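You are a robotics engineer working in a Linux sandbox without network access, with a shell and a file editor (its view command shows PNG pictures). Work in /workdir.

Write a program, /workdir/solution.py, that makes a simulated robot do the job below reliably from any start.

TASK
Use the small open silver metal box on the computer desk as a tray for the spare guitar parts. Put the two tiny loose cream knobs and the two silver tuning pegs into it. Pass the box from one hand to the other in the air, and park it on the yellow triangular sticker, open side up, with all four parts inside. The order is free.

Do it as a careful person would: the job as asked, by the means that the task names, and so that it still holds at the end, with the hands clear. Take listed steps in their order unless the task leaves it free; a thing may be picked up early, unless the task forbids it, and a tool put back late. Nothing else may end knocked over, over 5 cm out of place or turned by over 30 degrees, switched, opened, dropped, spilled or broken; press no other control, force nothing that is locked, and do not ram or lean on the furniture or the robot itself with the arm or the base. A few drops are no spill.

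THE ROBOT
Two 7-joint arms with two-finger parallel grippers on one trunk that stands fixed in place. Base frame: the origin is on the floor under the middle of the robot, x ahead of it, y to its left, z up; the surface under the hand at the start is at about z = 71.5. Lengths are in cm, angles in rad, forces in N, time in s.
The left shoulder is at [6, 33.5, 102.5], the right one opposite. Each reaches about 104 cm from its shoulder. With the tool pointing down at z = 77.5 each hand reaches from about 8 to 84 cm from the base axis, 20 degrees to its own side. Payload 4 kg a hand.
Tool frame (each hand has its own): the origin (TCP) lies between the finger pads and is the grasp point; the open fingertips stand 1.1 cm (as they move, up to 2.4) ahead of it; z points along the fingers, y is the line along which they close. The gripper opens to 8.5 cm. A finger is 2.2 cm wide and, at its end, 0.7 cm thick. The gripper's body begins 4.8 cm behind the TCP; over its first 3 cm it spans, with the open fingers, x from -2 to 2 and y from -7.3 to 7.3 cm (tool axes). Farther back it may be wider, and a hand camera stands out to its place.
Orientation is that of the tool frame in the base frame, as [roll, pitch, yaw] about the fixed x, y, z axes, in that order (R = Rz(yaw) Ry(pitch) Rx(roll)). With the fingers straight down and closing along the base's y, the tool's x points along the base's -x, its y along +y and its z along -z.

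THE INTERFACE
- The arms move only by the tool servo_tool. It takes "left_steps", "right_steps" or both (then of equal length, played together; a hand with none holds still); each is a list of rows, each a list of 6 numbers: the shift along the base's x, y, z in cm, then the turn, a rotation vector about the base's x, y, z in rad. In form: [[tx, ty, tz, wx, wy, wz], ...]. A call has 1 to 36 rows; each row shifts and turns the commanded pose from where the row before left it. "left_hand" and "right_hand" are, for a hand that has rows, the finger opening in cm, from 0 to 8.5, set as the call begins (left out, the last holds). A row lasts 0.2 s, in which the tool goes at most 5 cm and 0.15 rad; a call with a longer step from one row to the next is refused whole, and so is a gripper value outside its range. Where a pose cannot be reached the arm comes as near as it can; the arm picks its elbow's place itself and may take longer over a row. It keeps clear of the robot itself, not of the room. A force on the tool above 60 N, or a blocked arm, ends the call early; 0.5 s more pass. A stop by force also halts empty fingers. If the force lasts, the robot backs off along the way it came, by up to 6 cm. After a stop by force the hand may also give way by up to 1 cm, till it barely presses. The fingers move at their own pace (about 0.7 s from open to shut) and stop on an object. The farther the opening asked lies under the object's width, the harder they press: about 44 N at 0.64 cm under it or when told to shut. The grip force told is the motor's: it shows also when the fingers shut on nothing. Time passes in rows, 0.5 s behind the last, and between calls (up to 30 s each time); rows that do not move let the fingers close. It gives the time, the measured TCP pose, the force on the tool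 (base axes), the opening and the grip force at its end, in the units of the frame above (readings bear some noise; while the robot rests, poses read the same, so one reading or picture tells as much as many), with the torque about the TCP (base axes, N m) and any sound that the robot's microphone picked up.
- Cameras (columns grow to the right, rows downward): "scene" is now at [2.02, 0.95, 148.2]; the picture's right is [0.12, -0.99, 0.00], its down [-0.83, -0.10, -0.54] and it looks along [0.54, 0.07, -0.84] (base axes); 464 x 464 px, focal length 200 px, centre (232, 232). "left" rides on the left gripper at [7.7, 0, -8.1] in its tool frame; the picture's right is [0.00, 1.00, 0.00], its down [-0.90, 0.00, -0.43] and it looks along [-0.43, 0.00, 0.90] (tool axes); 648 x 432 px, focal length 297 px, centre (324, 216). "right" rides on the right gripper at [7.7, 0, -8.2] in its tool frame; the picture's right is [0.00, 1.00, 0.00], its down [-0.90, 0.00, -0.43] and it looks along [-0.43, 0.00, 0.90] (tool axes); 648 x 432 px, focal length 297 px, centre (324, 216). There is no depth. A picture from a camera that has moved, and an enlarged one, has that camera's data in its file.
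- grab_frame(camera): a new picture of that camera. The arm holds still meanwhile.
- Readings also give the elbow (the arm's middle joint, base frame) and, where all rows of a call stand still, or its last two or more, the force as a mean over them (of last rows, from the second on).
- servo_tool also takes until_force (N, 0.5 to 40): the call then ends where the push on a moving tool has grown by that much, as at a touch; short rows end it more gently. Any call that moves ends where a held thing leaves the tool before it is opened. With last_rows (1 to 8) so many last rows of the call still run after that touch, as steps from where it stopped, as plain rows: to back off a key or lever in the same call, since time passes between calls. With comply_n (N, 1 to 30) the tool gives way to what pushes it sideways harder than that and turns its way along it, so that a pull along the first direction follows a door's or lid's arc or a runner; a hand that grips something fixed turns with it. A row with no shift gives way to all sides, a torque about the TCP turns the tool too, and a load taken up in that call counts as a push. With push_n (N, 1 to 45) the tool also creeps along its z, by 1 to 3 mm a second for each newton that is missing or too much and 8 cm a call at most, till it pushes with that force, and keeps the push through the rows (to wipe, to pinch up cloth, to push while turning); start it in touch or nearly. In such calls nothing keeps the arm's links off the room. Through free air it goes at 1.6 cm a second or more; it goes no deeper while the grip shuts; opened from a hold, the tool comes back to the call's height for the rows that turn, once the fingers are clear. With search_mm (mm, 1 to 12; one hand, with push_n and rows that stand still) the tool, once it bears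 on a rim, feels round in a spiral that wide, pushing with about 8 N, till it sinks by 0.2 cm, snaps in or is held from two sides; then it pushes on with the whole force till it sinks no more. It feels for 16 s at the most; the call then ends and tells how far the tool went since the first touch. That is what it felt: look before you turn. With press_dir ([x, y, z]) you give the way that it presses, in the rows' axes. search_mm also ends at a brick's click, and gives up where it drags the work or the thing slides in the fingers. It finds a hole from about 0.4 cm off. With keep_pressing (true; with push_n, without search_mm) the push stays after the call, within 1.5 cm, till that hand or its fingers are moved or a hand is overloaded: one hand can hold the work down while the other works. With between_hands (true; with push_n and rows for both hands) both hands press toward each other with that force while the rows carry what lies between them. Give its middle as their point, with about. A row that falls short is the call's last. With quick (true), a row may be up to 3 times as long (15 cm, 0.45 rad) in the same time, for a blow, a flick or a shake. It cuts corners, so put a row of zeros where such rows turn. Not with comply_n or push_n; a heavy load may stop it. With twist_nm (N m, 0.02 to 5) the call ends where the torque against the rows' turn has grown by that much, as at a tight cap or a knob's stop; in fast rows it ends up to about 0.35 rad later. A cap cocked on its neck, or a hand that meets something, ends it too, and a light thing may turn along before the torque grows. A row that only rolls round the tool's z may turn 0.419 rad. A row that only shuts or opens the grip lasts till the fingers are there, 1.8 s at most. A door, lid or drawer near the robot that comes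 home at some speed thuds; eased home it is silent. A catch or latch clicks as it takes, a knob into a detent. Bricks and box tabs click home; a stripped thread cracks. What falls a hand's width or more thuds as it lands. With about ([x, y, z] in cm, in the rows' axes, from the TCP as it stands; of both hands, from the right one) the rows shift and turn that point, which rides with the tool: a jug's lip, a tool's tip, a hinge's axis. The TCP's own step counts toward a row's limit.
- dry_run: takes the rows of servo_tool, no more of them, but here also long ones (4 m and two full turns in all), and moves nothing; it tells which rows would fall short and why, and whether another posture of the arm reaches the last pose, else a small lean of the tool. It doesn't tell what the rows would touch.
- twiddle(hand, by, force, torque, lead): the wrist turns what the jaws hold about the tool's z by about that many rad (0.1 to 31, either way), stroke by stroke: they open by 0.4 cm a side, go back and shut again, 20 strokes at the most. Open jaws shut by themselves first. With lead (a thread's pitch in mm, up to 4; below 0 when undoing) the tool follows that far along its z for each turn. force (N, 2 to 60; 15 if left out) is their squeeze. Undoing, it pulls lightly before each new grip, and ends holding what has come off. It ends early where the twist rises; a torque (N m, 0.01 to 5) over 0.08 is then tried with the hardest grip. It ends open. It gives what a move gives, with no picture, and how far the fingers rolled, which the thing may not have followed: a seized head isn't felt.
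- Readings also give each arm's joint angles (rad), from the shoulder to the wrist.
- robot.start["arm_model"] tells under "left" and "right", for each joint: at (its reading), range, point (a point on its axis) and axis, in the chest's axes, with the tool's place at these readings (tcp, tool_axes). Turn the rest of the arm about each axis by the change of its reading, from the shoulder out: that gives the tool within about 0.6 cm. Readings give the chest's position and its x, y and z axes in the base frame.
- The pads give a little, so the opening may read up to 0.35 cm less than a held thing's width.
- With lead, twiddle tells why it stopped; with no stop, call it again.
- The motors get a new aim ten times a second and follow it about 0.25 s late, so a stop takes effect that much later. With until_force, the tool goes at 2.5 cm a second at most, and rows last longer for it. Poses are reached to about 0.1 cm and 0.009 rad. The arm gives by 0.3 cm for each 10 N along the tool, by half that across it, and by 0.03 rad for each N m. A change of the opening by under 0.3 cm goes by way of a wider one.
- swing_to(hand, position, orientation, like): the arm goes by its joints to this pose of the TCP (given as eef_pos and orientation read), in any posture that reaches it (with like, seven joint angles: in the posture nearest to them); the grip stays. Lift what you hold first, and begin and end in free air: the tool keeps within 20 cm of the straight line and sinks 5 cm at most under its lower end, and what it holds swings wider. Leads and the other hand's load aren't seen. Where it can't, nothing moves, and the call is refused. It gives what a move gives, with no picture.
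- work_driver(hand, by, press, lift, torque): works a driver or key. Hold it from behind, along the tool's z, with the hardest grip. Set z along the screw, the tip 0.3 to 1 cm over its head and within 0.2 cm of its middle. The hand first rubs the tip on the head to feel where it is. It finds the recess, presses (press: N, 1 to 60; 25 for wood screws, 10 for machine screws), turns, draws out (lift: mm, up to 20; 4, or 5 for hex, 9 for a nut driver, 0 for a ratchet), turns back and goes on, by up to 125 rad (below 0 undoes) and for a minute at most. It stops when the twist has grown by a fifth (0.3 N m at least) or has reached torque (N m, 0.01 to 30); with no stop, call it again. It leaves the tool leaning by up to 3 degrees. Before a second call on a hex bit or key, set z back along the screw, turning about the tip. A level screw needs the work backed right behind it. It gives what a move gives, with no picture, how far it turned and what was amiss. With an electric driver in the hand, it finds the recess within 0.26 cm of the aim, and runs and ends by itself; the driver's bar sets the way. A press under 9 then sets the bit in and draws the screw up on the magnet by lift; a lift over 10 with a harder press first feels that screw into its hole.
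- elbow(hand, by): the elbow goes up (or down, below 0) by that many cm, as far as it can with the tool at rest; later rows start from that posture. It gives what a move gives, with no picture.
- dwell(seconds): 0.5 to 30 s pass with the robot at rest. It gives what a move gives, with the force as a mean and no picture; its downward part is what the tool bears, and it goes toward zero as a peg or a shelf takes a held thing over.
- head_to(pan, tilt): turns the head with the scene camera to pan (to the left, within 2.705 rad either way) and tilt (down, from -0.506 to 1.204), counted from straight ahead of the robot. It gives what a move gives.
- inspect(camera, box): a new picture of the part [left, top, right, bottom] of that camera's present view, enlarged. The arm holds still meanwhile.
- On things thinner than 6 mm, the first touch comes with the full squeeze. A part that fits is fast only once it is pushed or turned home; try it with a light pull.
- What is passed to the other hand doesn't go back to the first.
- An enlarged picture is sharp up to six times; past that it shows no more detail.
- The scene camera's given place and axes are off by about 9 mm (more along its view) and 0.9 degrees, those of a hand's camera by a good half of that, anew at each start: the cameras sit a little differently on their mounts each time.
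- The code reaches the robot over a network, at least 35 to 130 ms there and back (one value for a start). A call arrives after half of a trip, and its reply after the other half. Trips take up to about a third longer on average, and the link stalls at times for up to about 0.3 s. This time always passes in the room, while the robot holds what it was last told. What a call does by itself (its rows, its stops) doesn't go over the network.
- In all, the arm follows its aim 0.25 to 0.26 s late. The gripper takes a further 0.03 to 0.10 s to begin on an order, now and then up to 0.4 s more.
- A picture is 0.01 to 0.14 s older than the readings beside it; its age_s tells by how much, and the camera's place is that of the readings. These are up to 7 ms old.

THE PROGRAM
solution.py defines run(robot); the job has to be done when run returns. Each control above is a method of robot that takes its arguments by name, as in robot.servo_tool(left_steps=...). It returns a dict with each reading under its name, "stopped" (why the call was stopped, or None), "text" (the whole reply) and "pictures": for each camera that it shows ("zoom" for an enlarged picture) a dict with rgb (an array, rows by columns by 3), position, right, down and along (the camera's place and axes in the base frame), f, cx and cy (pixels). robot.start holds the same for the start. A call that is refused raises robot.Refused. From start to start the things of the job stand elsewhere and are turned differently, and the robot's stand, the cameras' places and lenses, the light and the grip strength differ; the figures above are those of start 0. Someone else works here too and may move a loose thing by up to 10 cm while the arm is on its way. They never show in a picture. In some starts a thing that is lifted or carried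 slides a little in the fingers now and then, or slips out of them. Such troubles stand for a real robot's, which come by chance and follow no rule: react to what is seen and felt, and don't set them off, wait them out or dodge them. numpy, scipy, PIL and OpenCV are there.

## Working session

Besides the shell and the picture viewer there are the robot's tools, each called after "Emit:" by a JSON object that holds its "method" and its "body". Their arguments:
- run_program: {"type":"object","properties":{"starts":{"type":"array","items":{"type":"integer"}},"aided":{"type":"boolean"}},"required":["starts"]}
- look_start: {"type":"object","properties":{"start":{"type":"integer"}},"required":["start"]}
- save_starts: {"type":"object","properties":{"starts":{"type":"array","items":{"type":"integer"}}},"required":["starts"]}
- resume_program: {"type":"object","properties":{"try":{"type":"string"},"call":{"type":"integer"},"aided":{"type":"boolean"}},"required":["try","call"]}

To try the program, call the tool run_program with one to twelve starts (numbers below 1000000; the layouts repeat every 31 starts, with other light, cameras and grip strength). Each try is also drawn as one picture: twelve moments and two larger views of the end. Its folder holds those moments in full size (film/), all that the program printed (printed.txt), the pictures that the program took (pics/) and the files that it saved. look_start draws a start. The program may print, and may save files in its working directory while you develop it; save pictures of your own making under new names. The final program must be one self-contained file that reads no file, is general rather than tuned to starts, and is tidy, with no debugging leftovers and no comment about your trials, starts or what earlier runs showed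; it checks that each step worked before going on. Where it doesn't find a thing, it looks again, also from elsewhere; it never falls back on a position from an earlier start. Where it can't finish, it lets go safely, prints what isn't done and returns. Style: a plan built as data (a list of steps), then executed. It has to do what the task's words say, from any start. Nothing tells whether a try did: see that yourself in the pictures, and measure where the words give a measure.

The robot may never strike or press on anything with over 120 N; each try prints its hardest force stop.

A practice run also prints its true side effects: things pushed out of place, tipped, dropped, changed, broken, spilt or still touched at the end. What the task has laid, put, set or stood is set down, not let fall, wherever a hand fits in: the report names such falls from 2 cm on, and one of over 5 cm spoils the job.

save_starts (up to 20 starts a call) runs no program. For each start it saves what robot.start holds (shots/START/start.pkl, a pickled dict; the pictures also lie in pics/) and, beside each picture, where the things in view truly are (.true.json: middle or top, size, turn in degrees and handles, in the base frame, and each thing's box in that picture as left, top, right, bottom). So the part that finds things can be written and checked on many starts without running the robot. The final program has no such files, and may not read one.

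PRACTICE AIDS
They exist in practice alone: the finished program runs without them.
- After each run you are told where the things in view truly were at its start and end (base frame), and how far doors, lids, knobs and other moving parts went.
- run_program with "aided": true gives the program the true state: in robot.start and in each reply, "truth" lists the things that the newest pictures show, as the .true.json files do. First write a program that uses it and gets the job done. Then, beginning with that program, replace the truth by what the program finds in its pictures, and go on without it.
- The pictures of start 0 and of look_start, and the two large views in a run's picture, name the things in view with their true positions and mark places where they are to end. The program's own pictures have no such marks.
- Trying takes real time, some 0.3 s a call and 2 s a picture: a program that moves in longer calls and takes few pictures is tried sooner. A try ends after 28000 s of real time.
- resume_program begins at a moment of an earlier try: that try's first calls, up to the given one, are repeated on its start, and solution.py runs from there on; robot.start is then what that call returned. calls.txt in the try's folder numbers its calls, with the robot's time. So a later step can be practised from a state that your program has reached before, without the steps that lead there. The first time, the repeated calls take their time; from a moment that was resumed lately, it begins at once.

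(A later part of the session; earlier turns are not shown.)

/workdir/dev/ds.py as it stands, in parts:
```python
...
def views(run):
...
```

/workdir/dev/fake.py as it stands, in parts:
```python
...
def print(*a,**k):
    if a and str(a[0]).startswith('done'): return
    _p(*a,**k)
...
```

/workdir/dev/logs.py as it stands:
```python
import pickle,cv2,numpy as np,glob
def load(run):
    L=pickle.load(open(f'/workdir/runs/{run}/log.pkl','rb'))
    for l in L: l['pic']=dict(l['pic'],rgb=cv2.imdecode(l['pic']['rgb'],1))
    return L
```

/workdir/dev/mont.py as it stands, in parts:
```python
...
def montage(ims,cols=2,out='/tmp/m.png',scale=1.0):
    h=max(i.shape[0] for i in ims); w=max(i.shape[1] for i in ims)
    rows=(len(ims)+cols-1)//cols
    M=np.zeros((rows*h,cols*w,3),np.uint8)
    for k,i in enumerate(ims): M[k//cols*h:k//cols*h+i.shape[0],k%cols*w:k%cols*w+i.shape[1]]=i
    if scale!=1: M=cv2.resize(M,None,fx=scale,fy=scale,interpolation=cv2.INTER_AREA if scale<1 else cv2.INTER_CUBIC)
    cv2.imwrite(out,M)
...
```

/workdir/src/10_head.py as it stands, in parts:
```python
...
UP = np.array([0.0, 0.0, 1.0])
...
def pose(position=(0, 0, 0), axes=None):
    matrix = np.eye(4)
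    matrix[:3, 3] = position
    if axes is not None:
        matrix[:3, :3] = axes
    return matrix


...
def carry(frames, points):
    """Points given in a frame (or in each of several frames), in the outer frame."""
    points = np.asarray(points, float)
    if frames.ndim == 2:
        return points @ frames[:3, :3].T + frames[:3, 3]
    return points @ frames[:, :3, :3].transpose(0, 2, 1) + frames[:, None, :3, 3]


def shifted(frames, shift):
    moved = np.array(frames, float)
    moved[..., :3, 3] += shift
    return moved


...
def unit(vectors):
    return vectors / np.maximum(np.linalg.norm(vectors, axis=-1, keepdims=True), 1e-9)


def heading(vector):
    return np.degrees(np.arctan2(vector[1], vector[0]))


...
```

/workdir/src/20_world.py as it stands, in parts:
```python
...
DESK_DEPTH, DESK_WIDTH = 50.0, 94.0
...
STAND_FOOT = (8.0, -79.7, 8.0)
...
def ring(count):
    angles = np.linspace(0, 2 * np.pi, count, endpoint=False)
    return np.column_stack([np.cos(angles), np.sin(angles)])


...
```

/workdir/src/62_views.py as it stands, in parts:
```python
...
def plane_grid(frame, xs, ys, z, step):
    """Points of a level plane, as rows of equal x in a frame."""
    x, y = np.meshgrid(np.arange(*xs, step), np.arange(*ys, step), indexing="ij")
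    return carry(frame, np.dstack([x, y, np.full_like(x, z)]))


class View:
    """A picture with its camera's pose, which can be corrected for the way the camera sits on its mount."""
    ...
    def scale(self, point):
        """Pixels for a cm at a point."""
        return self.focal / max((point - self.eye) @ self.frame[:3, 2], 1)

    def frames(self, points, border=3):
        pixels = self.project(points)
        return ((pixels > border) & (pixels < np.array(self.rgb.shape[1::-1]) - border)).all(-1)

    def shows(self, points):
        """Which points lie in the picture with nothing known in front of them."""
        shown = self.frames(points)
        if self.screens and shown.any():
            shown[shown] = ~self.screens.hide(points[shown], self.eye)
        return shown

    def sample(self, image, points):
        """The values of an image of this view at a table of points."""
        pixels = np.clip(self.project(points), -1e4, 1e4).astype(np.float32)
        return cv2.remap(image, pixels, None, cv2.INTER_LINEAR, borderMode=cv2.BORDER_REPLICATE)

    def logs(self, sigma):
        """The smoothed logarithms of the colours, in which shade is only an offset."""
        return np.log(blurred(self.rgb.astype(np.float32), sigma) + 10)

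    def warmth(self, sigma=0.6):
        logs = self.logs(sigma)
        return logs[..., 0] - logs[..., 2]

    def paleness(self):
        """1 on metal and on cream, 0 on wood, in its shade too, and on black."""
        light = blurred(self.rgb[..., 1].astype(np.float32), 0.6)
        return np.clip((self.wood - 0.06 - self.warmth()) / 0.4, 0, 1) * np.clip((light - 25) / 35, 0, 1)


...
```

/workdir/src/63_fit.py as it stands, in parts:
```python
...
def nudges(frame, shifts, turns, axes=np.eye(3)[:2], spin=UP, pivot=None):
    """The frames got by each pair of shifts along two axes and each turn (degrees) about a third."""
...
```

```bash
cd /workdir/dev; cat aided_eyes.py trace.py mk_aided.sh fake.py ds.py
```

```text
import pickle, time as _time
LOG=[]
NAMES={'open pedal shell':'box','spare guitar knob':'knob','spare tuning peg':'peg'}
def true_things(truth):
    out=[]
    for t in truth:
        k=NAMES.get(t['name'])
        if k: out.append(Thing(k,pose((*t['centre'][:2],t['foot_top_z'][0]),about_z(t['yaw']+(90 if k=='box' else 0))))); out[-1].tilt=t['tilt']
    return out
class Eyes:
    def __init__(s,body): s.body=body; s.truth=body.robot.start['truth']
    def snap(s,hand,tag,target=None,size=8):
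        b=s.body
        if target is None: o=b.call('grab_frame',camera=hand); p=o['pictures'][hand]
        else:
            c=carry(np.linalg.inv(b.tool(hand)@CAMERA),target); u,v=c[:2]/c[2]*297+(324,216); r=np.clip(297*size/c[2],54,324)
            u=np.clip(u,r,648-r); v=np.clip(v,r/1.5,432-r/1.5)
            o=b.call('inspect',camera=hand,box=[int(u-r),int(v-r/1.5),int(u+r),int(v+r/1.5)]); p=o['pictures']['zoom']
        s.truth=o['truth']
        LOG.append(dict(tag=tag,cam=hand,pic=p,truth=o['truth'],desk=b.desk,st={k:v for k,v in b.state.items() if k not in('pictures','text','truth')}))
        return true_things(o['truth'])
    def look(s,hand,target,az,tilt,d,tag):
        b=s.body; q=viewpoint(b,hand,carry(b.desk,target),az,tilt,d)
        if q is None: print('no view',hand,target); return []
        b.travel(hand,q); seen=s.snap(hand,tag); tr=s.truth
        if tag=='survey':
            for t in seen:
                c=carry(np.linalg.inv(b.tool(hand)@CAMERA),t.place)
                if t.kind=='peg' and c[2]<38 and abs(c[0]/c[2])<.8 and -.6<c[1]/c[2]<.3: s.snap(hand,'pegzoom',t.place+UP,5)
        s.truth=tr; return seen
    def merge(s,seen):
        b=s.body; held=[l.thing for l in b.loads.values() if l]
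        for t in seen:
            same=[x for x in b.things if x.kind==t.kind and x not in held]
            near=[x for x in same if np.linalg.norm(x.place-t.place)<.8]
            if near: near[0].frame=t.frame
            elif len(same)<(1 if t.kind=='box' else 2): b.things.append(t)
            else:
                free=[x for x in same if not any(u.kind==x.kind and np.linalg.norm(x.place-u.place)<.8 for u in seen)]
                if free: x=min(free,key=lambda x:np.linalg.norm(x.place-t.place)); print('  moved',t.kind,x.place,t.place,t.tilt); x.frame=t.frame
    def survey(s):
        b=s.body; m=[t for t in s.truth if t['name']=='wireless microphone'][0]['centre']; b.desk=pose((m[0]-8.2,m[1]+40.4,71.5))
        for h in HANDS: b.line(h,shifted(b.tool(h),UP*(114-b.tool(h)[2,3])),step=3)
        for h in HANDS: s.snap(h,'up')
        for h in HANDS:
            b.rest(OTHER[h])
            for v in SURVEY[h]:
                s.merge(s.look(h,*v,'survey'))
                for t in s.truth:
                    if t['name']=='triangle sticker': s.sticker=np.array([*t['centre'][:2],71.5])-1.5*about_z(t['yaw'])[:,1]
    def find(s,kind):
        b=s.body; box=[t for t in b.things if t.kind=='box'][0]
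        if kind=='knob':
            b.rest('left'); b.fingers('right',8.5)
            s.merge(s.look('right',(29,-73,10),-30,15,22,'riser')); s.merge(s.snap('right','riserzoom',carry(b.desk,(29,-73,10)),12))
        if getattr(s,'lost',False):
            s.lost=False
            for h in HANDS: b.rest(OTHER[h]); s.merge(s.look(h,*SURVEY[h][0],'again'))
        c=[t for t in b.things if t.kind==kind and(kind=='box' or not inside(box,t))]
        if not c: raise Trouble('not found')
        return max(c,key=lambda t:t.place[1])
    def check(s,hand,thing):
        seen=s.snap(hand,'check '+thing.kind,None if thing.kind=='box' else carry(thing.frame,(0,0,1)),6)
        c=[t for t in seen if t.kind==thing.kind]
        if c:
            t=min(c,key=lambda t:np.linalg.norm(t.place-thing.place)); d=np.linalg.inv(thing.frame)@t.frame
            print('  check',thing.kind,'off',d[:3,3],round(heading(d[:3,0])),'tilt',t.tilt)
            if np.linalg.norm(d[:3,3])<1.8:
                thing.frame=t.frame@pose(axes=about_z(180 if thing.kind=='box' and d[0,0]<0 else 0)); return True
        s.merge(s.snap(hand,'lost')); s.lost=True; return False
    def check_load(s,viewer,holder):
        b=s.body; c=[t for t in s.snap(viewer,'load') if t.kind=='box']
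        if c: d=np.linalg.inv(b.tool(holder)@b.loads[holder].frame)@c[0].frame; print('  load off',d[:3,3],round(heading(d[:3,0])),c[0].tilt)
_f=open('trace.txt','w',buffering=1); _print=print
def print(*a,**k):
    _print(*a,**k,file=_f)
    if not str(a[0]).startswith('  '): _print(*a,**k)
np.set_printoptions(precision=2,suppress=True,linewidth=170)
_call=Body.call; _n=[0]
def _traced(self,control,**k):
    _n[0]+=1; r=_call(self,control,**k)
    if 'left_eef_pos' in r:
        T0=np.linalg.inv(self.desk) if self.desk is not None else np.eye(4)
        h=k.get('hand') or('left' if 'left_steps' in k else 'right'); T=self.tool(h)
        extra=f"qerr {np.abs(self.joints(h)-k['like']).max():.2f}" if 'like' in k else ''
        snd=[v for kk,v in r.items() if 'sound' in kk or 'heard' in kk]
        print(f"    #{_n[0]} t{r['time_s']} {control[:5]} {h[0]} {carry(T0,T[:3,3])} az{heading(T[:3,2]):.0f} t{np.degrees(np.arccos(min(1,-T[2,2]))):.0f} w{r[h+'_width']} F{np.linalg.norm(r[h+'_contact_force']):.1f} {extra} {snd or ''} {'STOP '+str(r['stopped']) if r['stopped'] else ''}")
    return r
Body.call=_traced
_job=[]; _ji=Job.__init__
def _j(s,r): _ji(s,r); _job.append(s)
Job.__init__=_j
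_run=run
def run(robot):
    try:
        _run(robot)
        e=_job[0].eyes; b=e.body; c=carry(np.linalg.inv(b.desk),_job[0].box.place)
        for az in(0,70): e.look('left',c,az,-10,22,'final'); e.snap('left','finalzoom',_job[0].box.place,9)
        b.rest('left')
    finally:
        for l in LOG: l['pic']=dict(l['pic'],rgb=cv2.imencode('.png',l['pic']['rgb'])[1])
        print('cpu',_time.process_time()); _f.close()
        pickle.dump(LOG,open('log.pkl','wb'))
cd /workdir; cat src/10_head.py src/20_world.py src/40_grasps.py src/45_paths.py src/50_body.py src/60_planner.py src/62_views.py src/65_look.py dev/aided_eyes.py src/80_job.py dev/trace.py > solution.py; python3 -m py_compile solution.py
"""kinematic stand-in: runs the job offline with truth from shots"""
import sys,pickle,time,json,types
SRC=['10_head','20_world','40_grasps','45_paths','50_body','60_planner','62_views','65_look']
exec(''.join(open(f'/workdir/src/{f}.py').read() for f in SRC))
np.set_printoptions(precision=1,suppress=True,linewidth=170)
def truth(s):
    T={}
    for c in['scene','left','right']:
        for t in json.load(open(f'/workdir/shots/{s}/pics/000_{c}.true.json'))['things']: T[(t['name'],tuple(t['centre']))]=t
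    return list(T.values())
def desc(T):
    z=T[:3,2]; return f"az{heading(z):4.0f} t{np.degrees(np.arccos(min(1,-z[2]))):2.0f}{'F' if T[2,0]>.01 else ' '}"
VERB=False
class Robot:
    class Refused(Exception): pass
    def __init__(s,n):
        s.start=pickle.load(open(f'/workdir/shots/{n}/start.pkl','rb')); s.st=dict(s.start); s.T=truth(n); s.arms={h:Arm(s.start,h) for h in HANDS}; s.t=0; s.n=0; s.shut=1.; s.track=[]
    def set(s,h,q):
        T=s.arms[h].forward(q)[0][0]; s.st=dict(s.st); s.n+=1
        s.st.update({h+'_joint angles':list(q),h+'_eef_pos':T[:3,3],h+'_orientation':Rotation.from_matrix(T[:3,:3]).as_euler('xyz'),'stopped':None})
        b=s.body; l=b.loads[h]
        if l: s.track.append((l.thing.kind,carry(np.linalg.inv(b.desk)@T,l.frame[:3,3])))
        if VERB: print(f'   {s.t:5.0f} {h[0]}',carry(np.linalg.inv(b.desk),T[:3,3]),desc(T),q,f'clr{s.arms[h].clearance(q,b.balls(h),b.obstacles(h))[0]:.1f}',l.thing.kind if l else '')
        return s.st
    def swing_to(s,hand,position,orientation,like):
        s.t+=1+2.9*np.abs(np.array(like)-s.st[hand+'_joint angles']).max(); return s.set(hand,np.array(like))
    def servo_tool(s,**k):
        h='left' if 'left_steps' in k else 'right'; q=np.array(s.st[h+'_joint angles']); T=s.arms[h].forward(q)[0][0]
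        for r in k[h+'_steps']:
            T=pose(T[:3,3]+r[:3],Rotation.from_rotvec(r[3:]).as_matrix()@T[:3,:3]); q=s.arms[h].follow(q,T)[0][0]; s.t+=.2
        s.t+=.5; o=s.set(h,q)
        if h+'_hand' in k: o[h+'_width']=k[h+'_hand'] or s.shut
        return o
class Eyes:
    def __init__(s,body): s.body=body; body.robot.body=body
    def survey(s):
        b=s.body; T=b.robot.T; g=lambda n:[t for t in T if t['name']==n]
        m=g('wireless microphone')[0]['centre']; b.desk=pose((m[0]-8.2,m[1]+40.4,71.5))
        for h in HANDS: b.line(h,shifted(b.tool(h),UP*(114-b.tool(h)[2,3])),step=3)
        for h in HANDS:
            b.rest(OTHER[h])
            for v in SURVEY[h]:
                q=viewpoint(b,h,carry(b.desk,v[0]),*v[1:])
                if q is None: print('no view',h,v)
                else: b.travel(h,q)
        t=g('open pedal shell')[0]; box=Thing('box',pose((*t['centre'][:2],71.5),about_z(t['yaw']+90)))
        pegs=[Thing('peg',pose((*t['centre'][:2],71.5),about_z(t['yaw']))) for t in g('spare tuning peg')]
        knobs=[Thing('knob',b.desk@pose(p)) for p in[(30.3,-74.4,9.9),(29.8,-76.1,9.9)]]
        b.things=[box]+pegs+knobs; t=g('triangle sticker')[0]; s.sticker=np.array([*t['centre'][:2],71.5])-1.5*about_z(t['yaw'])[:,1]
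    def find(s,kind):
        b=s.body
        return max([t for t in b.things if t.kind==kind and(kind=='box' or not inside(b.things[0],t))],key=lambda t:t.place[1])
    def check(s,h,t): return True
    def check_load(s,*a): pass
exec(open('/workdir/src/80_job.py').read())
_co=Job.close_on
def co(self,hand,thing,tool,grip):
    self.body.robot.shut=grip.width; print(f'  {hand[0]} takes {thing.kind} w{grip.width} {desc(tool)}',end=';'); _co(self,hand,thing,tool,grip)
Job.close_on=co
_lg=Job.let_go
def lg(self,hand,o):
    t=self.body.loads[hand].thing; _lg(self,hand,o); r=self.body.robot; loc=np.linalg.inv(self.body.desk if t.kind=='box' else self.box.frame)@t.frame
    tr=np.array([p for k,p in r.track]); r.track=[]; G=Obstacles(CLEAR_GROUND).distance(tr)
    print(f' > {desc(self.body.tool(hand))} {loc[:3,3]} yaw{heading(loc[:3,0]):.0f} lean{lean(loc):.0f} away{G.mean():.1f}/{G.max():.1f} t{r.t:.0f} n{r.n} cpu{time.process_time()-T0:.0f}',flush=True)
Job.let_go=lg
_p=print
def print(*a,**k):
    if a and str(a[0]).startswith('done'): return
    _p(*a,**k)
if __name__=='__main__':
    VERB='-v' in sys.argv
    for n in[int(a) for a in sys.argv[1:] if a!='-v']:
        T0=time.process_time(); print('start',n); r=Robot(n); run(r)
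"""dataset helpers: logged pictures as calibrated views"""
import sys,pickle,time,json,types,os,glob
for f in sorted(glob.glob('/workdir/src/[1-6]*.py')): exec(compile(open(f).read(),f,'exec'))
from logs import load
from mont import montage
np.set_printoptions(precision=2,suppress=True,linewidth=170)
NAMES={'open pedal shell':'box','spare guitar knob':'knob','spare tuning peg':'peg'}
def true_things(truth):
    out=[]
    for t in truth:
        k=NAMES.get(t['name'])
        if k: out.append(Thing(k,pose((*t['centre'][:2],t['foot_top_z'][0]),about_z(t['yaw']+(90 if k=='box' else 0))))); out[-1].tilt=t['tilt']
    return out
def tool_of(st,h): return pose(st[h+'_eef_pos'],Rotation.from_euler('xyz',st[h+'_orientation']).as_matrix())
def views(run):
    L=load(run); f=f'/workdir/runs/{run}/cal.pkl'; V=[]
    for l in L:
        st=l['st']; sol=[s.within(l['desk']) for s in FURNITURE[1:]]
        for h in HANDS: sol+=hand_solids(tool_of(st,h),st[h+'_width'])
        v=View.of(l['pic'],l['cam'],Obstacles(sol)); v.tag=l['tag']; v.truth=l['truth']; v.things=true_things(l['truth']); v.desk=l['desk']; v.st=st; v.run=run; V.append(v)
    if not os.path.exists(f):
        cal={h:calibrate([v for v in V if v.hand==h and v.tag in('up','survey')],V[-1].desk) for h in HANDS}; pickle.dump(cal,open(f,'wb')); print(run,cal)
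    cal=pickle.load(open(f,'rb'))
    for v in V: v.mount(cal[v.hand][0])
    G=plane_grid(V[0].desk,(1,16),(-70,-1),0,1.)
    for h in HANDS:
        w=np.median(np.concatenate([v.sample(v.warmth(),G)[v.shows(G)] for v in V if v.hand==h and v.tag=='survey']))
        for v in V:
            if v.hand==h: v.wood=float(w)
    return V
def dots(v,t,col=(0,255,0),im=None,step=.12):
    im=v.rgb[...,::-1].copy() if im is None else im
    for p in v.project(carry(t.frame,contour(t,v.eye,step)[0])):
        if np.abs(p).max()<3000: cv2.circle(im,(p*16).astype(int),12,col,-1,cv2.LINE_AA,4)
    return im
def draw(v,solids,col=(0,255,0),im=None):
    im=v.rgb[...,::-1].copy() if im is None else im
    for s in solids:
        p=v.project(outline_points(s))
        if np.abs(p).max()<5000: cv2.polylines(im,[(cv2.convexHull(p.astype(np.float32))*16).astype(np.int32)],True,col,1,cv2.LINE_AA,4)
    return im
```

View /workdir/start0/pics/000_scene.png

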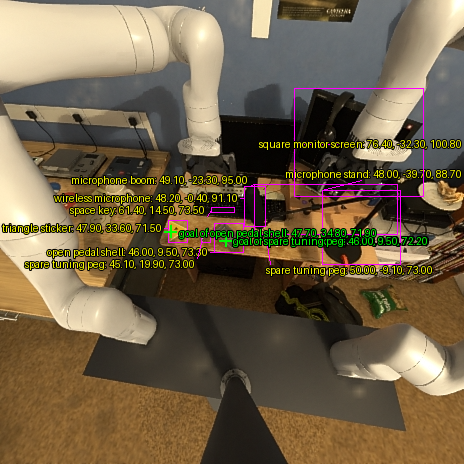

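View /workdir/start0/pics/000_right.png

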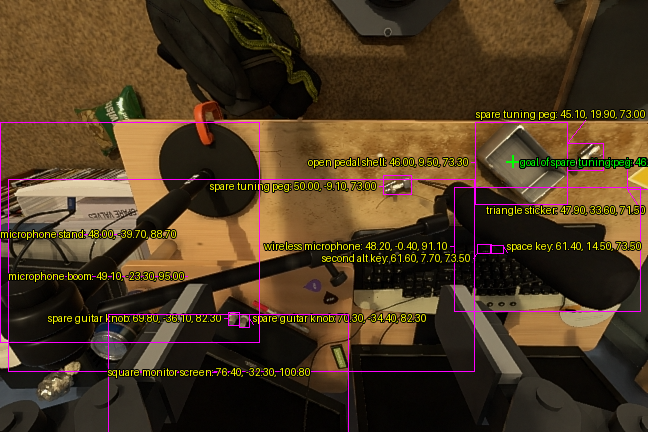

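```bash
cd /workdir/dev; cat t17.py mont.py logs.py; ls ../runs/006_start2 ../runs/006_start2/pics | head -80; python3 -c "
import json;d=json.load(open('/workdir/shots/3/pics/000_scene.true.json'));print(d.keys());[print(t) for t in d['things']]"
```

```text
exec(open('ds.py').read())
A=views('006_start2'); D=A[0].desk
def mos(V,xs,ys,z,k):
    G=plane_grid(D,xs,ys,z,1/k); I=[]
    for v in V:
        sh=v.frames(G); i=v.sample(v.rgb,G).astype(np.float32); i[~sh]=np.nan; I.append(i)
    im=(255*(np.nan_to_num(np.nanmedian(I,0))/255)**.7)[...,::-1].astype(np.uint8).copy()
    for x in range(int(np.ceil(xs[0]/5))*5,xs[1],5):
        for y in range(int(np.ceil(ys[0]/5))*5,ys[1],5):
            cv2.drawMarker(im,(int((y-ys[0])*k),int((x-xs[0])*k)),(255,255,0),0,7)
            if x%10==0==y%10: cv2.putText(im,f'{x},{y}',(int((y-ys[0])*k)+3,int((x-xs[0])*k)-3),0,.4,(255,255,255))
    return im
a=mos([A[0]],(-4,40),(-55,6),0,14); b=mos([v for v in A if v.tag=='survey' and v.hand=='right'][:1],(-4,40),(-100,-39),0,14)
c=mos([v for v in A if v.tag=='riser'][:1],(16,46),(-97,-52),8.5,19); d=mos([v for v in A if v.tag=='riser'][:1],(16,46),(-97,-52),9.9,19)
montage([b,a,c,d],2,'/tmp/m1.png')
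import cv2,sys,numpy as np
def montage(ims,cols=2,out='/tmp/m.png',scale=1.0):
    h=max(i.shape[0] for i in ims); w=max(i.shape[1] for i in ims)
    rows=(len(ims)+cols-1)//cols
    M=np.zeros((rows*h,cols*w,3),np.uint8)
    for k,i in enumerate(ims): M[k//cols*h:k//cols*h+i.shape[0],k%cols*w:k%cols*w+i.shape[1]]=i
    if scale!=1: M=cv2.resize(M,None,fx=scale,fy=scale,interpolation=cv2.INTER_AREA if scale<1 else cv2.INTER_CUBIC)
    cv2.imwrite(out,M)
if __name__=='__main__':
    montage([cv2.imread(f) for f in sys.argv[4:]],int(sys.argv[2]),sys.argv[1],float(sys.argv[3]))
import pickle,cv2,numpy as np,glob
def load(run):
    L=pickle.load(open(f'/workdir/runs/{run}/log.pkl','rb'))
    for l in L: l['pic']=dict(l['pic'],rgb=cv2.imdecode(l['pic']['rgb'],1))
    return L
../runs/006_start2:
cal.pkl
calls.txt
film
film.png
log.pkl
pics
printed.txt
solution.py
trace.txt

../runs/006_start2/pics:
000_left.json
000_left.png
000_right.json
000_right.png
000_scene.json
000_scene.png
003_left.json
003_left.png
004_right.json
004_right.png
008_left.json
008_left.png
009_zoom.json
009_zoom.png
012_left.json
012_left.png
013_zoom.json
013_zoom.png
015_left.json
015_left.png
016_zoom.json
016_zoom.png
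019_left.json
019_left.png
020_zoom.json
020_zoom.png
025_right.json
025_right.png
026_zoom.json
026_zoom.png
029_right.json
029_right.png
030_zoom.json
030_zoom.png
033_right.json
033_right.png
034_zoom.json
034_zoom.png
036_right.json
036_right.png
037_zoom.json
037_zoom.png
043_right.json
043_right.png
049_right.json
049_right.png
057_left.json
057_left.png
064_left.json
064_left.png
080_left.json
080_left.png
087_right.json
087_right.png
088_zoom.json
088_zoom.png
092_zoom.json
092_zoom.png
110_right.json
110_right.png
114_zoom.json
114_zoom.png
119_right.json
119_right.png
120_zoom.json
120_zoom.png
125_zoom.json
125_zoom.png
dict_keys(['time_s', 'things'])
{'name': 'spare guitar knob', 'centre': [65.3, -34.4, 82.3], 'size': [1.5, 1.5, 1.8], 'yaw': -90.0, 'tilt': 0, 'foot_top_z': [81.4, 83.2]}
{'name': 'open pedal shell', 'centre': [41.1, 17.3, 73.3], 'size': [6.6, 12.0, 3.6], 'yaw': 85.0, 'tilt': 0, 'foot_top_z': [71.5, 75.1], 'box': [175, 269, 200, 302]}
{'name': 'spare guitar knob', 'centre': [64.8, -36.1, 82.3], 'size': [1.5, 1.5, 1.8], 'yaw': -90.0, 'tilt': 0, 'foot_top_z': [81.4, 83.2]}
{'name': 'spare tuning peg', 'centre': [40.3, 5.1, 73.0], 'size': [4.3, 1.8, 3.0], 'yaw': 109.0, 'tilt': 0, 'foot_top_z': [71.5, 74.5], 'box': [213, 285, 225, 292]}
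{'name': 'spare tuning peg', 'centre': [40.1, -14.7, 73.0], 'size': [4.3, 1.8, 3.0], 'yaw': -4.0, 'tilt': 0, 'foot_top_z': [71.5, 74.5], 'box': [267, 284, 272, 296]}
{'name': 'triangle sticker', 'centre': [40.4, 33.7, 71.5], 'size': [12.5, 9.0, 0.1], 'yaw': -119.0, 'tilt': 0, 'foot_top_z': [71.5, 71.6], 'box': [128, 279, 155, 303]}
{'name': 'microphone boom', 'centre': [44.1, -23.3, 95.0], 'handles': [[43.9, -15.8, 91.9]], 'moves': 'turns', 'axis': [1.0, 0.02, 0.0], 'pivot': [43.0, -39.7, 103.9], 'now': -0.0, 'shut_open': [0.0, 40.0], 'box': [236, 221, 377, 279]}
{'name': 'guitar pick', 'centre': [59.7, -23.0, 80.1], 'size': [2.6, 3.0, 0.1], 'yaw': 10.0, 'tilt': 0, 'foot_top_z': [80.0, 80.1]}
{'name': 'wireless microphone', 'centre': [43.2, -0.4, 91.1], 'size': [9.2, 5.1, 20.4], 'yaw': -90.0, 'tilt': 0, 'foot_top_z': [80.9, 101.3], 'box': [220, 232, 246, 272]}
{'name': 'square monitor screen', 'centre': [71.4, -32.3, 100.8], 'handles': [[64.1, -40.2, 115.8]], 'moves': 'turns', 'axis': [0.59, 0.81, 0.0], 'pivot': [74.1, -34.3, 96.4], 'now': -0.1, 'shut_open': [-2.0, 15.0], 'box': [270, 129, 389, 230]}
{'name': 'guitar pick', 'centre': [62.1, -20.1, 80.1], 'size': [2.6, 3.0, 0.1], 'yaw': -70.0, 'tilt': 0, 'foot_top_z': [80.0, 80.1]}
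{'name': 'pen cap', 'centre': [63.7, -31.8, 80.4], 'size': [0.8, 0.7, 2.7], 'yaw': -36.0, 'tilt': 90, 'foot_top_z': [79.8, 80.9]}
{'name': 'square monitor power button', 'centre': [61.4, -43.4, 87.1], 'handles': [[61.4, -43.3, 87.1]], 'moves': 'slides', 'axis': [0.81, -0.59, 0.03], 'now': -0.0, 'shut_open': [0.0, 0.2]}
{'name': 'headphones', 'centre': [75.2, -27.2, 108.7], 'size': [6.2, 12.9, 18.1], 'yaw': -126.0, 'tilt': 1, 'foot_top_z': [99.6, 117.9], 'box': [290, 132, 321, 185]}
{'name': 'guitar pick', 'centre': [58.5, -39.8, 80.1], 'size': [2.6, 3.0, 0.1], 'yaw': -20.0, 'tilt': 0, 'foot_top_z': [80.0, 80.1]}
{'name': 'ballpoint pen', 'centre': [66.5, -28.0, 80.4], 'size': [0.7, 0.7, 10.4], 'yaw': -36.0, 'tilt': 90, 'foot_top_z': [79.9, 80.9]}
```

```bash
cd /workdir/runs; for s in 1 2 3 5; do echo == $s; grep -v "swing" 006_start$s/trace.txt | sed -n '/second knob/,$p' | cut -c1-130 | head -32; done
```

```text
== 1
done: put the second knob into the box
    #139 t249.2 servo l [-14.     7.    40.52] az-122 t0 w2.6 F0.9   
  check peg off [0. 0. 0.] 0 tilt 0
    #142 t253.5 servo l [ 12.04 -16.85   7.82] az89 t0 w2.6 F0.7   
    #143 t255.9 servo l [ 11.98 -16.84   3.81] az-81 t0 w2.6 F1.3   
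    #144 t257.3 servo l [ 12.02 -16.85   3.9 ] az-70 t0 w0.61 F2.3   
    #145 t259.1 servo l [ 11.99 -16.86   8.21] az-81 t0 w0.61 F0.6   
  check box off [ 0. -0.  0.] 0 tilt 0
    #150 t268.0 servo l [ 1.8  -8.55  7.56] az-97 t0 w0.61 F2.1   STOP stopped in row 5 (left hand): the force on the tool changed
    #151 t269.2 servo l [ 1.9  -8.53  7.55] az111 t0 w1.27 F0.7   
    #152 t270.3 servo l [ 1.87 -8.49  9.28] az-69 t0 w1.27 F1.5   
  check peg off [-1.04  0.46 -3.36] -3 tilt 51
  moved peg [41.32 30.5  75.26] [42.2 31.2 71.9] 51
done: put the first peg into the box
trouble (put the second peg into the box): no way to take the peg
trouble (put the second peg into the box): no way to take the peg
trouble (put the second peg into the box): no way to take the peg
trouble (put the second peg into the box): no way to take the peg
not done: put the second peg into the box
cpu 78.818553462
== 2
done: put the second knob into the box
    #128 t264.2 servo l [-13.99   6.97  40.48] az12 t0 w2.6 F0.4   
  check peg off [-0.  0.  0.] 0 tilt 0
    #131 t269.4 servo l [ 6.49 -9.74  7.82] az-150 t10 w2.6 F2.4   
    #132 t271.6 servo l [  5.79 -10.35   4.05] az-150 t10 w2.6 F1.6   
    #133 t273.0 servo l [  5.85 -10.37   4.24] az-149 t10 w0.58 F3.6   
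    #134 t273.8 servo l [  5.78 -10.28   4.83] az-149 t10 w0.58 F0.5   
    #135 t275.8 servo l [ 6.9  -9.42  9.85] az-151 t10 w0.58 F0.3   
  check box off [-0.08  0.06  0.  ] 0 tilt 0
    #139 t283.2 servo l [12.17 -7.7   4.74] az155 t10 w0.58 F0.9   STOP stopped in row 10 (left hand): the force on the tool chang
    #140 t284.2 servo l [12.18 -7.71  4.66] az155 t10 w1.29 F1.1   
    #141 t286.0 servo l [11.89 -7.75  9.48] az153 t10 w1.29 F0.6   
  check peg off [-0.16 -0.24 -0.28] -5 tilt 0
done: put the first peg into the box
    #143 t293.6 servo l [11.9  -7.75  9.44] az153 t10 w2.58 F1.0   
  check peg off [0. 0. 0.] 0 tilt 0
    #148 t302.8 servo l [  5.38 -56.25   6.96] az20 t42 w2.58 F0.5   
    #149 t305.3 servo l [  7.69 -55.58   4.24] az19 t42 w2.58 F2.5   STOP stopped in row 8 (left hand): the force on the tool chan
    #150 t306.3 servo l [  7.53 -55.62   4.27] az20 t42 w2.58 F2.3   
    #151 t308.1 servo l [  2.29 -57.29  10.15] az20 t42 w2.58 F0.3   
trouble (put the second peg into the box): the left hand was blocked at the peg
    #152 t315.5 servo l [  2.33 -57.28  10.13] az20 t42 w2.58 F1.4   
  check peg off [-0.   0.1  0. ] 0 tilt 0
    #155 t317.7 servo l [  5.43 -56.08   7.01] az20 t42 w2.58 F1.0   
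    #156 t320.1 servo l [  7.95 -55.43   4.04] az20 t42 w2.58 F2.3   
    #157 t321.4 servo l [  7.94 -55.45   4.05] az20 t42 w0.61 F3.7   
    #158 t322.4 servo l [  7.86 -55.35   4.69] az20 t42 w0.61 F0.7   
    #159 t324.0 servo l [  6.06 -56.06   7.56] az20 t42 w0.61 F0.3   
  check box off [ 0. -0.  0.] 0 tilt 0
    #172 t352.6 servo l [11.22 -9.21  7.63] az-40 t42 w0.61 F1.0   STOP stopped in row 8 (left hand): the force on the tool change
    #173 t353.8 servo l [11.22 -9.21  7.63] az-40 t42 w1.27 F1.4   
    #174 t355.2 servo l [11.24 -9.06 10.48] az-40 t42 w1.27 F0.3   
== 3
done: put the second knob into the box
    #130 t238.7 servo r [ 4.46 -4.84  8.61] az63 t35 w2.66 F1.0   
  check peg off [0. 0. 0.] 0 tilt 0
    #134 t247.0 servo r [  4.8  -33.5    7.43] az-70 t28 w2.66 F1.2   
    #135 t249.2 servo r [  5.46 -35.32   4.13] az-70 t28 w2.66 F0.7   
    #136 t250.5 servo r [  5.45 -35.3    4.13] az-70 t28 w0.0 F0.6   
    #137 t251.7 servo r [  5.45 -35.3    4.13] az-70 t28 w2.59 F0.9   
    #138 t253.4 servo r [  4.1  -31.68  11.28] az-70 t28 w2.59 F0.7   
trouble (put the first peg into the box): the right hand shut to 0.00 cm at the peg
    #139 t256.8 servo r [  4.13 -31.72  11.24] az-70 t28 w2.59 F1.1   
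  check peg off [-8.6   3.28  0.  ] -12 tilt 0
  moved peg [40.3  5.1 71.5] [40.  -4.1 71.5] 0
trouble (put the first peg into the box): the peg is no longer where it was seen
    #155 t292.7 servo l [-9.02  6.96 40.49] az30 t0 w2.64 F0.9   
  check peg off [0. 0. 0.] 0 tilt 0
    #162 t305.9 servo l [  2.73 -47.07   7.34] az40 t35 w2.64 F0.9   
    #163 t308.3 servo l [  4.55 -45.62   3.98] az40 t35 w2.64 F1.7   
    #164 t309.5 servo l [  4.61 -45.75   4.17] az40 t35 w0.59 F3.8   
    #165 t310.4 servo l [  4.5  -45.48   4.89] az41 t35 w0.59 F1.7   
    #166 t312.0 servo l [  2.95 -47.04   7.48] az40 t35 w0.59 F0.6   
  check box off [0. 0. 0.] 0 tilt 0
    #177 t333.4 servo l [ 4.35 -8.17  4.66] az154 t35 w0.59 F0.3   STOP stopped in row 10 (left hand): the force on the tool chang
    #178 t334.5 servo l [ 4.45 -8.17  4.66] az154 t35 w1.27 F0.6   
    #179 t336.4 servo l [ 4.36 -8.04  9.45] az154 t35 w1.27 F0.9   
  check peg off [-0.79 -0.68 -0.16] -54 tilt 0
done: put the first peg into the box
    #181 t346.2 servo l [ 4.36 -8.04  9.43] az154 t35 w2.62 F0.7   
  check peg off [0. 0. 0.] 0 tilt 0
    #186 t354.3 servo l [  1.65 -54.03   7.53] az-10 t28 w2.62 F0.9   
    #187 t356.5 servo l [  3.19 -54.52   4.03] az-10 t28 w2.62 F0.7   
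    #188 t357.8 servo l [  3.21 -54.55   4.09] az-10 t28 w0.58 F1.6   
    #189 t359.6 servo l [  3.44 -54.54   8.51] az-10 t28 w0.58 F0.4   
== 5
done: put the second knob into the box
    #134 t259.0 servo l [-13.99   7.01  40.5 ] az82 t0 w2.6 F1.1   
  check peg off [0. 0. 0.] 0 tilt 0
    #138 t270.8 servo l [ 13.19 -20.05   7.81] az90 t0 w2.6 F0.4   
    #139 t273.2 servo l [ 13.11 -19.89   3.78] az90 t0 w2.6 F0.7   
    #140 t274.5 servo l [ 13.12 -19.88   3.86] az17 t0 w0.7 F1.0   
    #141 t276.3 servo l [ 13.23 -20.     8.14] az90 t0 w0.7 F1.0   
  check box off [0. 0. 0.] 0 tilt 0
    #145 t281.7 servo l [11.95 -9.2   7.48] az-35 t0 w0.61 F1.1   STOP stopped in row 6 (left hand): the force on the tool changed
    #146 t282.9 servo l [11.87 -9.2   7.49] az-87 t0 w1.37 F0.8   
    #147 t284.1 servo l [11.98 -9.34  9.27] az-108 t0 w1.37 F1.1   
  check peg off [-0.69 -1.04 -3.28] 43 tilt 54
  moved peg [51.35 29.94 75.18] [50.9 31.1 71.9] 54
done: put the first peg into the box
    #156 t308.1 servo l [-14.     6.99  40.5 ] az-150 t0 w2.62 F1.1   
  check peg off [-0. -0.  0.] 0 tilt 0
    #161 t318.6 servo l [  3.85 -54.98   7.54] az40 t28 w2.62 F1.6   
    #162 t320.8 servo l [  5.1  -53.78   4.1 ] az39 t28 w2.62 F1.0   
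    #163 t322.1 servo l [  5.1  -53.8    4.15] az39 t28 w0.6 F0.9   
    #164 t323.1 servo l [  5.24 -53.83   4.94] az39 t28 w0.6 F0.8   
    #165 t324.7 servo l [  3.72 -55.07   7.56] az40 t28 w0.6 F1.2   
  check box off [0. 0. 0.] 0 tilt 0
    #179 t349.2 servo l [14.59 -8.39  4.65] az145 t28 w0.6 F0.7   STOP stopped in row 11 (left hand): the force on the tool change
    #180 t350.4 servo l [14.59 -8.38  4.64] az145 t28 w1.27 F0.9   
    #181 t352.4 servo l [14.76 -8.39  9.55] az145 t28 w1.27 F0.7   
  check peg off [ 0.16 -0.1  -0.12] 1 tilt 0
done: put the second peg into the box
done: take the hands away
cpu 89.947927367
```

```bash
cd /workdir; cat > src/64_find.py <<'EOF'
# ---------------------------------------------------------------- finding the desk, the sticker and pale things

def straight_edge(a, b, z=0.0):
    """Points along an edge of the furniture and the way to its brighter side, which is on the left."""
    a, b = np.array([*a, z], float), np.array([*b, z], float)
    points = np.linspace(a, b, int(np.linalg.norm(b - a)))
    return np.stack([points, np.tile(np.cross(UP, unit(b - a)), (len(points), 1))], 1)


def round_edge(x, y, radius, z):
    ways = np.column_stack([ring(50), np.zeros(50)])
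    return np.stack([(x, y, z) + radius * ways, ways], 1)


DESK_EDGES = np.concatenate([
    straight_edge((0, -2), (0, 2 - DESK_WIDTH)), straight_edge((35, 0), (2, 0)),
    straight_edge((2, -DESK_WIDTH), (18, -DESK_WIDTH)), round_edge(*STAND_FOOT, 0.6),
    straight_edge((18.8, -55), (17.4, -12), 0.6)])


def edge_support(views, desks, spread):
    """For each desk frame, the mean step in brightness across the desk's edges, from -1 to 1."""
    points, ways = DESK_EDGES.transpose(1, 0, 2)
    middle = desks[len(desks) // 2]
    total, count = np.zeros(len(desks)), 1
    for view in views:
        light = view.logs(max(0.5 * spread * view.scale(carry(middle, (8, -45, 0))), 0.4))[..., 0]
        shown = view.shows(carry(middle, points)) if view.screens else view.frames(carry(desks, points))
        bright, dark = (view.sample(light, carry(desks, points + side * spread * ways)) for side in (1, -1))
        total += (np.tanh((bright - dark) / 0.6) * shown).sum(1)
        count += shown.sum(-1)
    return total / np.max(count)


def locate_desk(views, desk, searches):
    """The desk's frame and its support, by searches of growing fineness: (reach, step, turns in degrees)."""
    for reach, step, turns in searches:
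        desks = nudges(desk, np.arange(-reach, reach + 1e-6, step), turns, pivot=carry(desk, (8, -45, 0)))
        scores = edge_support(views, desks, max(step, 0.2))
        desk = desks[scores.argmax()]
    return desk, scores.max()


ROUGH_SEARCH = ((30, 1.0, [0]), (2, 0.5, np.arange(-4, 4.1)))
FINE_SEARCH = ((2.4, 0.4, np.arange(-2, 2.1, 0.5)), (0.4, 0.1, np.arange(-0.4, 0.41, 0.1)))
EOF
cd dev; cat > t18.py <<'EOF'
exec(open('ds.py').read())
for s in range(31):
    st=pickle.load(open(f'/workdir/shots/{s}/start.pkl','rb'))
    m=[t for t in json.load(open(f'/workdir/shots/{s}/pics/000_scene.true.json'))['things'] if t['name']=='wireless microphone'][0]['centre']
    D=pose((m[0]-8.2,m[1]+40.4,71.5)); V=[View.of(p,c,None) for c,p in st['pictures'].items()]
    t=time.process_time(); d,sc=locate_desk(V,pose((45,45,71.5)),ROUGH_SEARCH)
    e=[carry(d,p)-carry(D,p) for p in[(8,-8,0),(8,-80,0)]]
    ds=nudges(pose((45,45,71.5)),np.arange(-30,30.1),[0]); s2=edge_support(V,ds,1.); far=np.linalg.norm(ds[:,:3,3]-D[:3,3],axis=1)>5
    print(s,D[:2,3],e[0][:2],e[1][:2],f'yaw {heading(d[:3,0]):.1f} score {sc:.2f} coarse {s2.max():.2f} rival {s2[far].max():.2f} {time.process_time()-t:.1f}s')
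for r in['006_start1','006_start2','006_start3','006_start5']:
    V=[v for v in views(r) if v.tag in('up','survey')]; D=V[0].desk
    t=time.process_time(); d,sc=locate_desk(V,shifted(D,(1.1,-.7,0)),FINE_SEARCH)
    print(r,[(carry(d,p)-carry(D,p))[:2] for p in[(8,-8,0),(8,-80,0)]],heading(d[:3,0]),sc,time.process_time()-t)
EOF
export OMP_NUM_THREADS=1; python3 t18.py
```

```text
0 [40. 40.] [0.  0.5] [0.  0.5] yaw 0.0 score 0.55 coarse 0.57 rival 0.37 3.5s
1 [40. 40.] [-0.5  0. ] [-0.5  0. ] yaw 0.0 score 0.46 coarse 0.57 rival 0.34 3.3s
2 [40. 40.] [-1.5  0. ] [-1.5  0. ] yaw 0.0 score 0.54 coarse 0.58 rival 0.34 3.2s
3 [35. 40.] [-0.15  1.49] [1.11 1.51] yaw 1.0 score 0.57 coarse 0.57 rival 0.36 3.0s
4 [60. 40.] [-1.65  1.49] [-0.39  1.51] yaw 1.0 score 0.41 coarse 0.52 rival 0.35 3.3s
5 [40. 40.] [-0.5 -1. ] [-0.5 -1. ] yaw 0.0 score 0.38 coarse 0.47 rival 0.29 3.3s
6 [35. 40.] [ 0.  -0.5] [ 0.  -0.5] yaw 0.0 score 0.59 coarse 0.60 rival 0.36 3.3s
7 [40. 40.] [-0.5 -0.5] [-0.5 -0.5] yaw 0.0 score 0.45 coarse 0.42 rival 0.26 3.5s
8 [35. 45.] [0.  0.5] [0.  0.5] yaw 0.0 score 0.62 coarse 0.59 rival 0.38 3.3s
9 [35. 45.] [-0.5  0. ] [-0.5  0. ] yaw 0.0 score 0.50 coarse 0.46 rival 0.38 3.3s
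10 [30. 40.] [ 0.65 -2.01] [-0.61 -1.99] yaw -1.0 score 0.37 coarse 0.43 rival 0.34 3.3s
11 [35. 40.] [0. 0.] [0. 0.] yaw 0.0 score 0.52 coarse 0.53 rival 0.38 3.2s
12 [40. 40.] [ 0.15 -1.51] [-1.11 -1.49] yaw -1.0 score 0.40 coarse 0.42 rival 0.26 3.2s
13 [40. 40.] [-0.5  0.5] [-0.5  0.5] yaw 0.0 score 0.53 coarse 0.60 rival 0.34 3.5s
14 [40. 40.] [ 0.15 -0.51] [-1.11 -0.49] yaw -1.0 score 0.43 coarse 0.47 rival 0.32 3.4s
15 [40. 40.] [ 0.15 -0.01] [-1.11  0.01] yaw -1.0 score 0.48 coarse 0.50 rival 0.24 3.3s
16 [50. 50.] [-2.15 -1.51] [-0.89 -1.49] yaw 1.0 score 0.48 coarse 0.57 rival 0.36 3.3s
17 [40. 40.] [0. 0.] [0. 0.] yaw 0.0 score 0.53 coarse 0.51 rival 0.24 3.3s
18 [40. 40.] [0. 1.] [0. 1.] yaw 0.0 score 0.52 coarse 0.57 rival 0.34 3.2s
19 [40. 40.] [-0.5  0. ] [-0.5  0. ] yaw 0.0 score 0.52 coarse 0.58 rival 0.35 3.2s
20 [35. 45.] [-1. -1.] [-1. -1.] yaw 0.0 score 0.41 coarse 0.47 rival 0.33 3.3s
21 [35. 40.] [-0.5  0.5] [-0.5  0.5] yaw 0.0 score 0.67 coarse 0.62 rival 0.37 3.3s
22 [40. 40.] [ 0.15 -0.01] [-1.11  0.01] yaw -1.0 score 0.51 coarse 0.54 rival 0.36 3.4s
23 [30. 40.] [-0.35 -0.51] [-1.61 -0.49] yaw -1.0 score 0.56 coarse 0.53 rival 0.33 3.1s
24 [40. 40.] [ 0. -3.] [ 0. -3.] yaw 0.0 score 0.47 coarse 0.50 rival 0.34 3.3s
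25 [35. 40.] [-0.35 -0.51] [-1.61 -0.49] yaw -1.0 score 0.37 coarse 0.41 rival 0.35 3.3s
26 [35. 40.] [-0.5  0. ] [-0.5  0. ] yaw 0.0 score 0.58 coarse 0.60 rival 0.38 3.2s
27 [35. 45.] [0. 0.] [0. 0.] yaw 0.0 score 0.63 coarse 0.61 rival 0.36 3.0s
28 [35. 40.] [1.15 0.49] [-0.11  0.51] yaw -1.0 score 0.50 coarse 0.48 rival 0.23 3.3s
29 [40. 40.] [0. 1.] [0. 1.] yaw 0.0 score 0.58 coarse 0.65 rival 0.35 3.0s
30 [40. 40.] [-0.65 -0.51] [ 0.61 -0.49] yaw 1.0 score 0.64 coarse 0.65 rival 0.38 3.1s
006_start1 [array([-0.47, -0.  ]), array([-0.72,  0.  ])] -0.20000000000000007 0.5441863560628987 1.817817550000001
006_start2 [array([-0.3, -0. ]), array([-0.3, -0. ])] -1.1102230246251565e-16 0.5652727850021855 1.5967153219999943
006_start3 [array([-0.53, -0.  ]), array([-0.28,  0.  ])] 0.19999999999999987 0.6063325001643254 1.9843393279999901
006_start5 [array([-0.53, -0.1 ]), array([-0.28, -0.1 ])] 0.19999999999999987 0.5155497184166542 1.8925005159999984
```

```bash
cd /workdir/dev; cat > t19.py <<'EOF'
exec(open('ds.py').read())
E={'front L':straight_edge((0,-2),(0,-30)),'front M':straight_edge((0,-30),(0,-65)),'front R':straight_edge((0,-65),(0,-92)),'left f':straight_edge((16,0),(2,0)),'left b':straight_edge((35,0),(18,0)),'right':straight_edge((2,-94),(18,-94)),
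 'kb R':straight_edge((18.8,-55),(18.1,-34),.6),'kb L':straight_edge((18.1,-34),(17.4,-12),.6),'kb end':straight_edge((19,-10.5),(30,-10.2),.6),'riser left':straight_edge((32,-56.3),(22,-56.3),8.5),'riser front':straight_edge((20.6,-58),(20.6,-90),8.5)}
R=round_edge(*STAND_FOOT,.6)
for k,n in enumerate(['foot +x','foot +y','foot -x','foot -y']): E[n]=np.roll(R,5-int(12.5*k),0)[:10]
off=np.arange(-1.5,1.51,.05)
for n,e in E.items():
    out=[]
    for r in['006_start1','006_start2','006_start3','006_start5']:
        V=globals().setdefault('C',{}).get(r) or C.setdefault(r,[v for v in views(r) if v.tag in('up','survey')]); D=V[0].desk
        for v in V: pass
        P=carry(D,e[:,0][None]+off[:,None,None]*e[:,1][None]); tot=0;c=0
        for v in V:
            sh=v.shows(P[30]); L=v.sample(v.logs(.6)[...,0],P); tot=tot+(np.tanh((L[6:]-L[:-6])/.6)*sh).sum(1); c+=sh.sum()
        tot=tot/max(c,1); out.append(f'{off[3+tot.argmax()]:+.2f}({tot.max():.2f},n{c})')
    print(f'{n:12}',*out)
EOF
export OMP_NUM_THREADS=1; python3 t19.py
```

```text
front L      -0.25(0.60,n159) -0.10(0.58,n174) -0.20(0.47,n184) -0.25(0.56,n166)
front M      -0.55(0.41,n280) -0.25(0.49,n286) -0.15(0.43,n296) -0.30(0.31,n293)
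front R      -0.65(0.54,n89) -0.30(0.53,n77) -0.25(0.42,n87) -0.35(0.51,n95)
left f       +0.10(0.82,n44) +0.05(0.78,n40) -0.05(0.71,n44) +0.15(0.79,n45)
left b       +0.10(0.79,n55) -0.05(0.72,n52) -0.10(0.93,n45) +0.05(0.75,n56)
right        +0.00(0.45,n37) -0.05(0.44,n28) -0.10(0.53,n30) -0.20(0.37,n25)
kb R         -1.35(0.00,n0) -1.35(0.00,n0) -1.35(0.00,n0) -1.35(0.00,n0)
kb L         -1.35(0.00,n0) -1.35(0.00,n0) -1.35(0.00,n0) -1.35(0.00,n0)
kb end       -1.35(0.00,n0) -1.35(0.00,n0) -1.35(0.00,n0) -1.35(0.00,n0)
riser left   -0.05(0.43,n13) -0.05(0.42,n20) -0.05(0.57,n23) -0.05(0.60,n20)
riser front  -1.30(0.06,n47) -0.55(0.05,n55) -0.15(0.03,n61) -0.30(0.03,n57)
foot +x      -1.35(0.00,n0) -1.35(0.00,n0) -1.35(0.00,n0) -1.35(0.00,n0)
foot +y      +0.10(0.66,n31) +0.00(0.67,n28) +0.15(0.73,n32) +0.05(0.76,n33)
foot -x      +0.25(0.81,n14) +0.10(0.90,n7) +0.05(0.86,n9) +0.05(0.92,n11)
foot -y      +0.00(0.90,n6) -1.35(0.00,n0) -1.35(0.00,n0) -1.35(0.00,n0)
```

```bash
cd /workdir/dev; sed -i 's/sh=v.shows(P\[30\])/sh=v.shows(P[-1]+.3*UP)/' t19.py; export OMP_NUM_THREADS=1; python3 t19.py | grep -E "kb|foot|riser"; cat > t20.py <<'EOF'
exec(open('ds.py').read())
I=[]
for r in['006_start1','006_start2','006_start3','006_start5']:
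    V=[v for v in views(r) if v.tag in('up','survey')]; D=V[0].desk
    G=plane_grid(D,(-3,22),(-72,4),0,.125); W=[];P=[];Y=[]
    for v in V:
        sh=cv2.resize(np.float32(v.shows(G[::6,::6])),G.shape[1::-1])>.5
        W.append(np.where(sh,v.sample(v.warmth()-v.wood,G),np.nan)); L=v.logs(.7); Y.append(np.where(sh,v.sample(L[...,1]-L[...,2]-v.wood*.62,G),np.nan))
        G2=G+.8*UP; P.append(np.where(sh,v.sample(v.paleness(),G2),np.nan))
    f=lambda a:cv2.cvtColor((255*np.clip(np.nan_to_num(a),0,1)).astype(np.uint8),8)
    I+=[f(np.nanmedian(Y,0)/1.5+.2),f(np.nanmean(P,0))]
montage(I,2,'/tmp/m1.png')
EOF
python3 t20.py 2>/dev/null
```

```text
kb R         +0.65(0.71,n138) +0.50(0.61,n140) +0.45(0.74,n144) +0.55(0.69,n143)
kb L         +0.70(0.73,n134) +0.55(0.62,n139) +0.50(0.73,n152) +0.65(0.70,n149)
kb end       -0.10(0.74,n26) -0.25(0.74,n25) -0.15(0.77,n24) -0.25(0.76,n28)
riser left   -0.05(0.43,n14) -0.05(0.42,n20) -0.05(0.57,n23) -0.05(0.60,n20)
riser front  -1.30(0.05,n48) -0.55(0.05,n54) -0.15(0.03,n61) -0.30(0.10,n62)
foot +x      +0.15(0.70,n28) +0.15(0.74,n17) +0.30(0.67,n26) +0.40(0.64,n21)
foot +y      +0.00(0.67,n54) -0.05(0.62,n44) -0.05(0.65,n48) -0.05(0.73,n52)
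foot -x      +0.15(0.74,n19) +0.00(0.83,n18) -0.05(0.78,n19) +0.05(0.85,n22)
foot -y      +0.20(0.49,n27) +0.30(0.62,n22) +0.35(0.51,n22) +0.40(0.50,n18)
```

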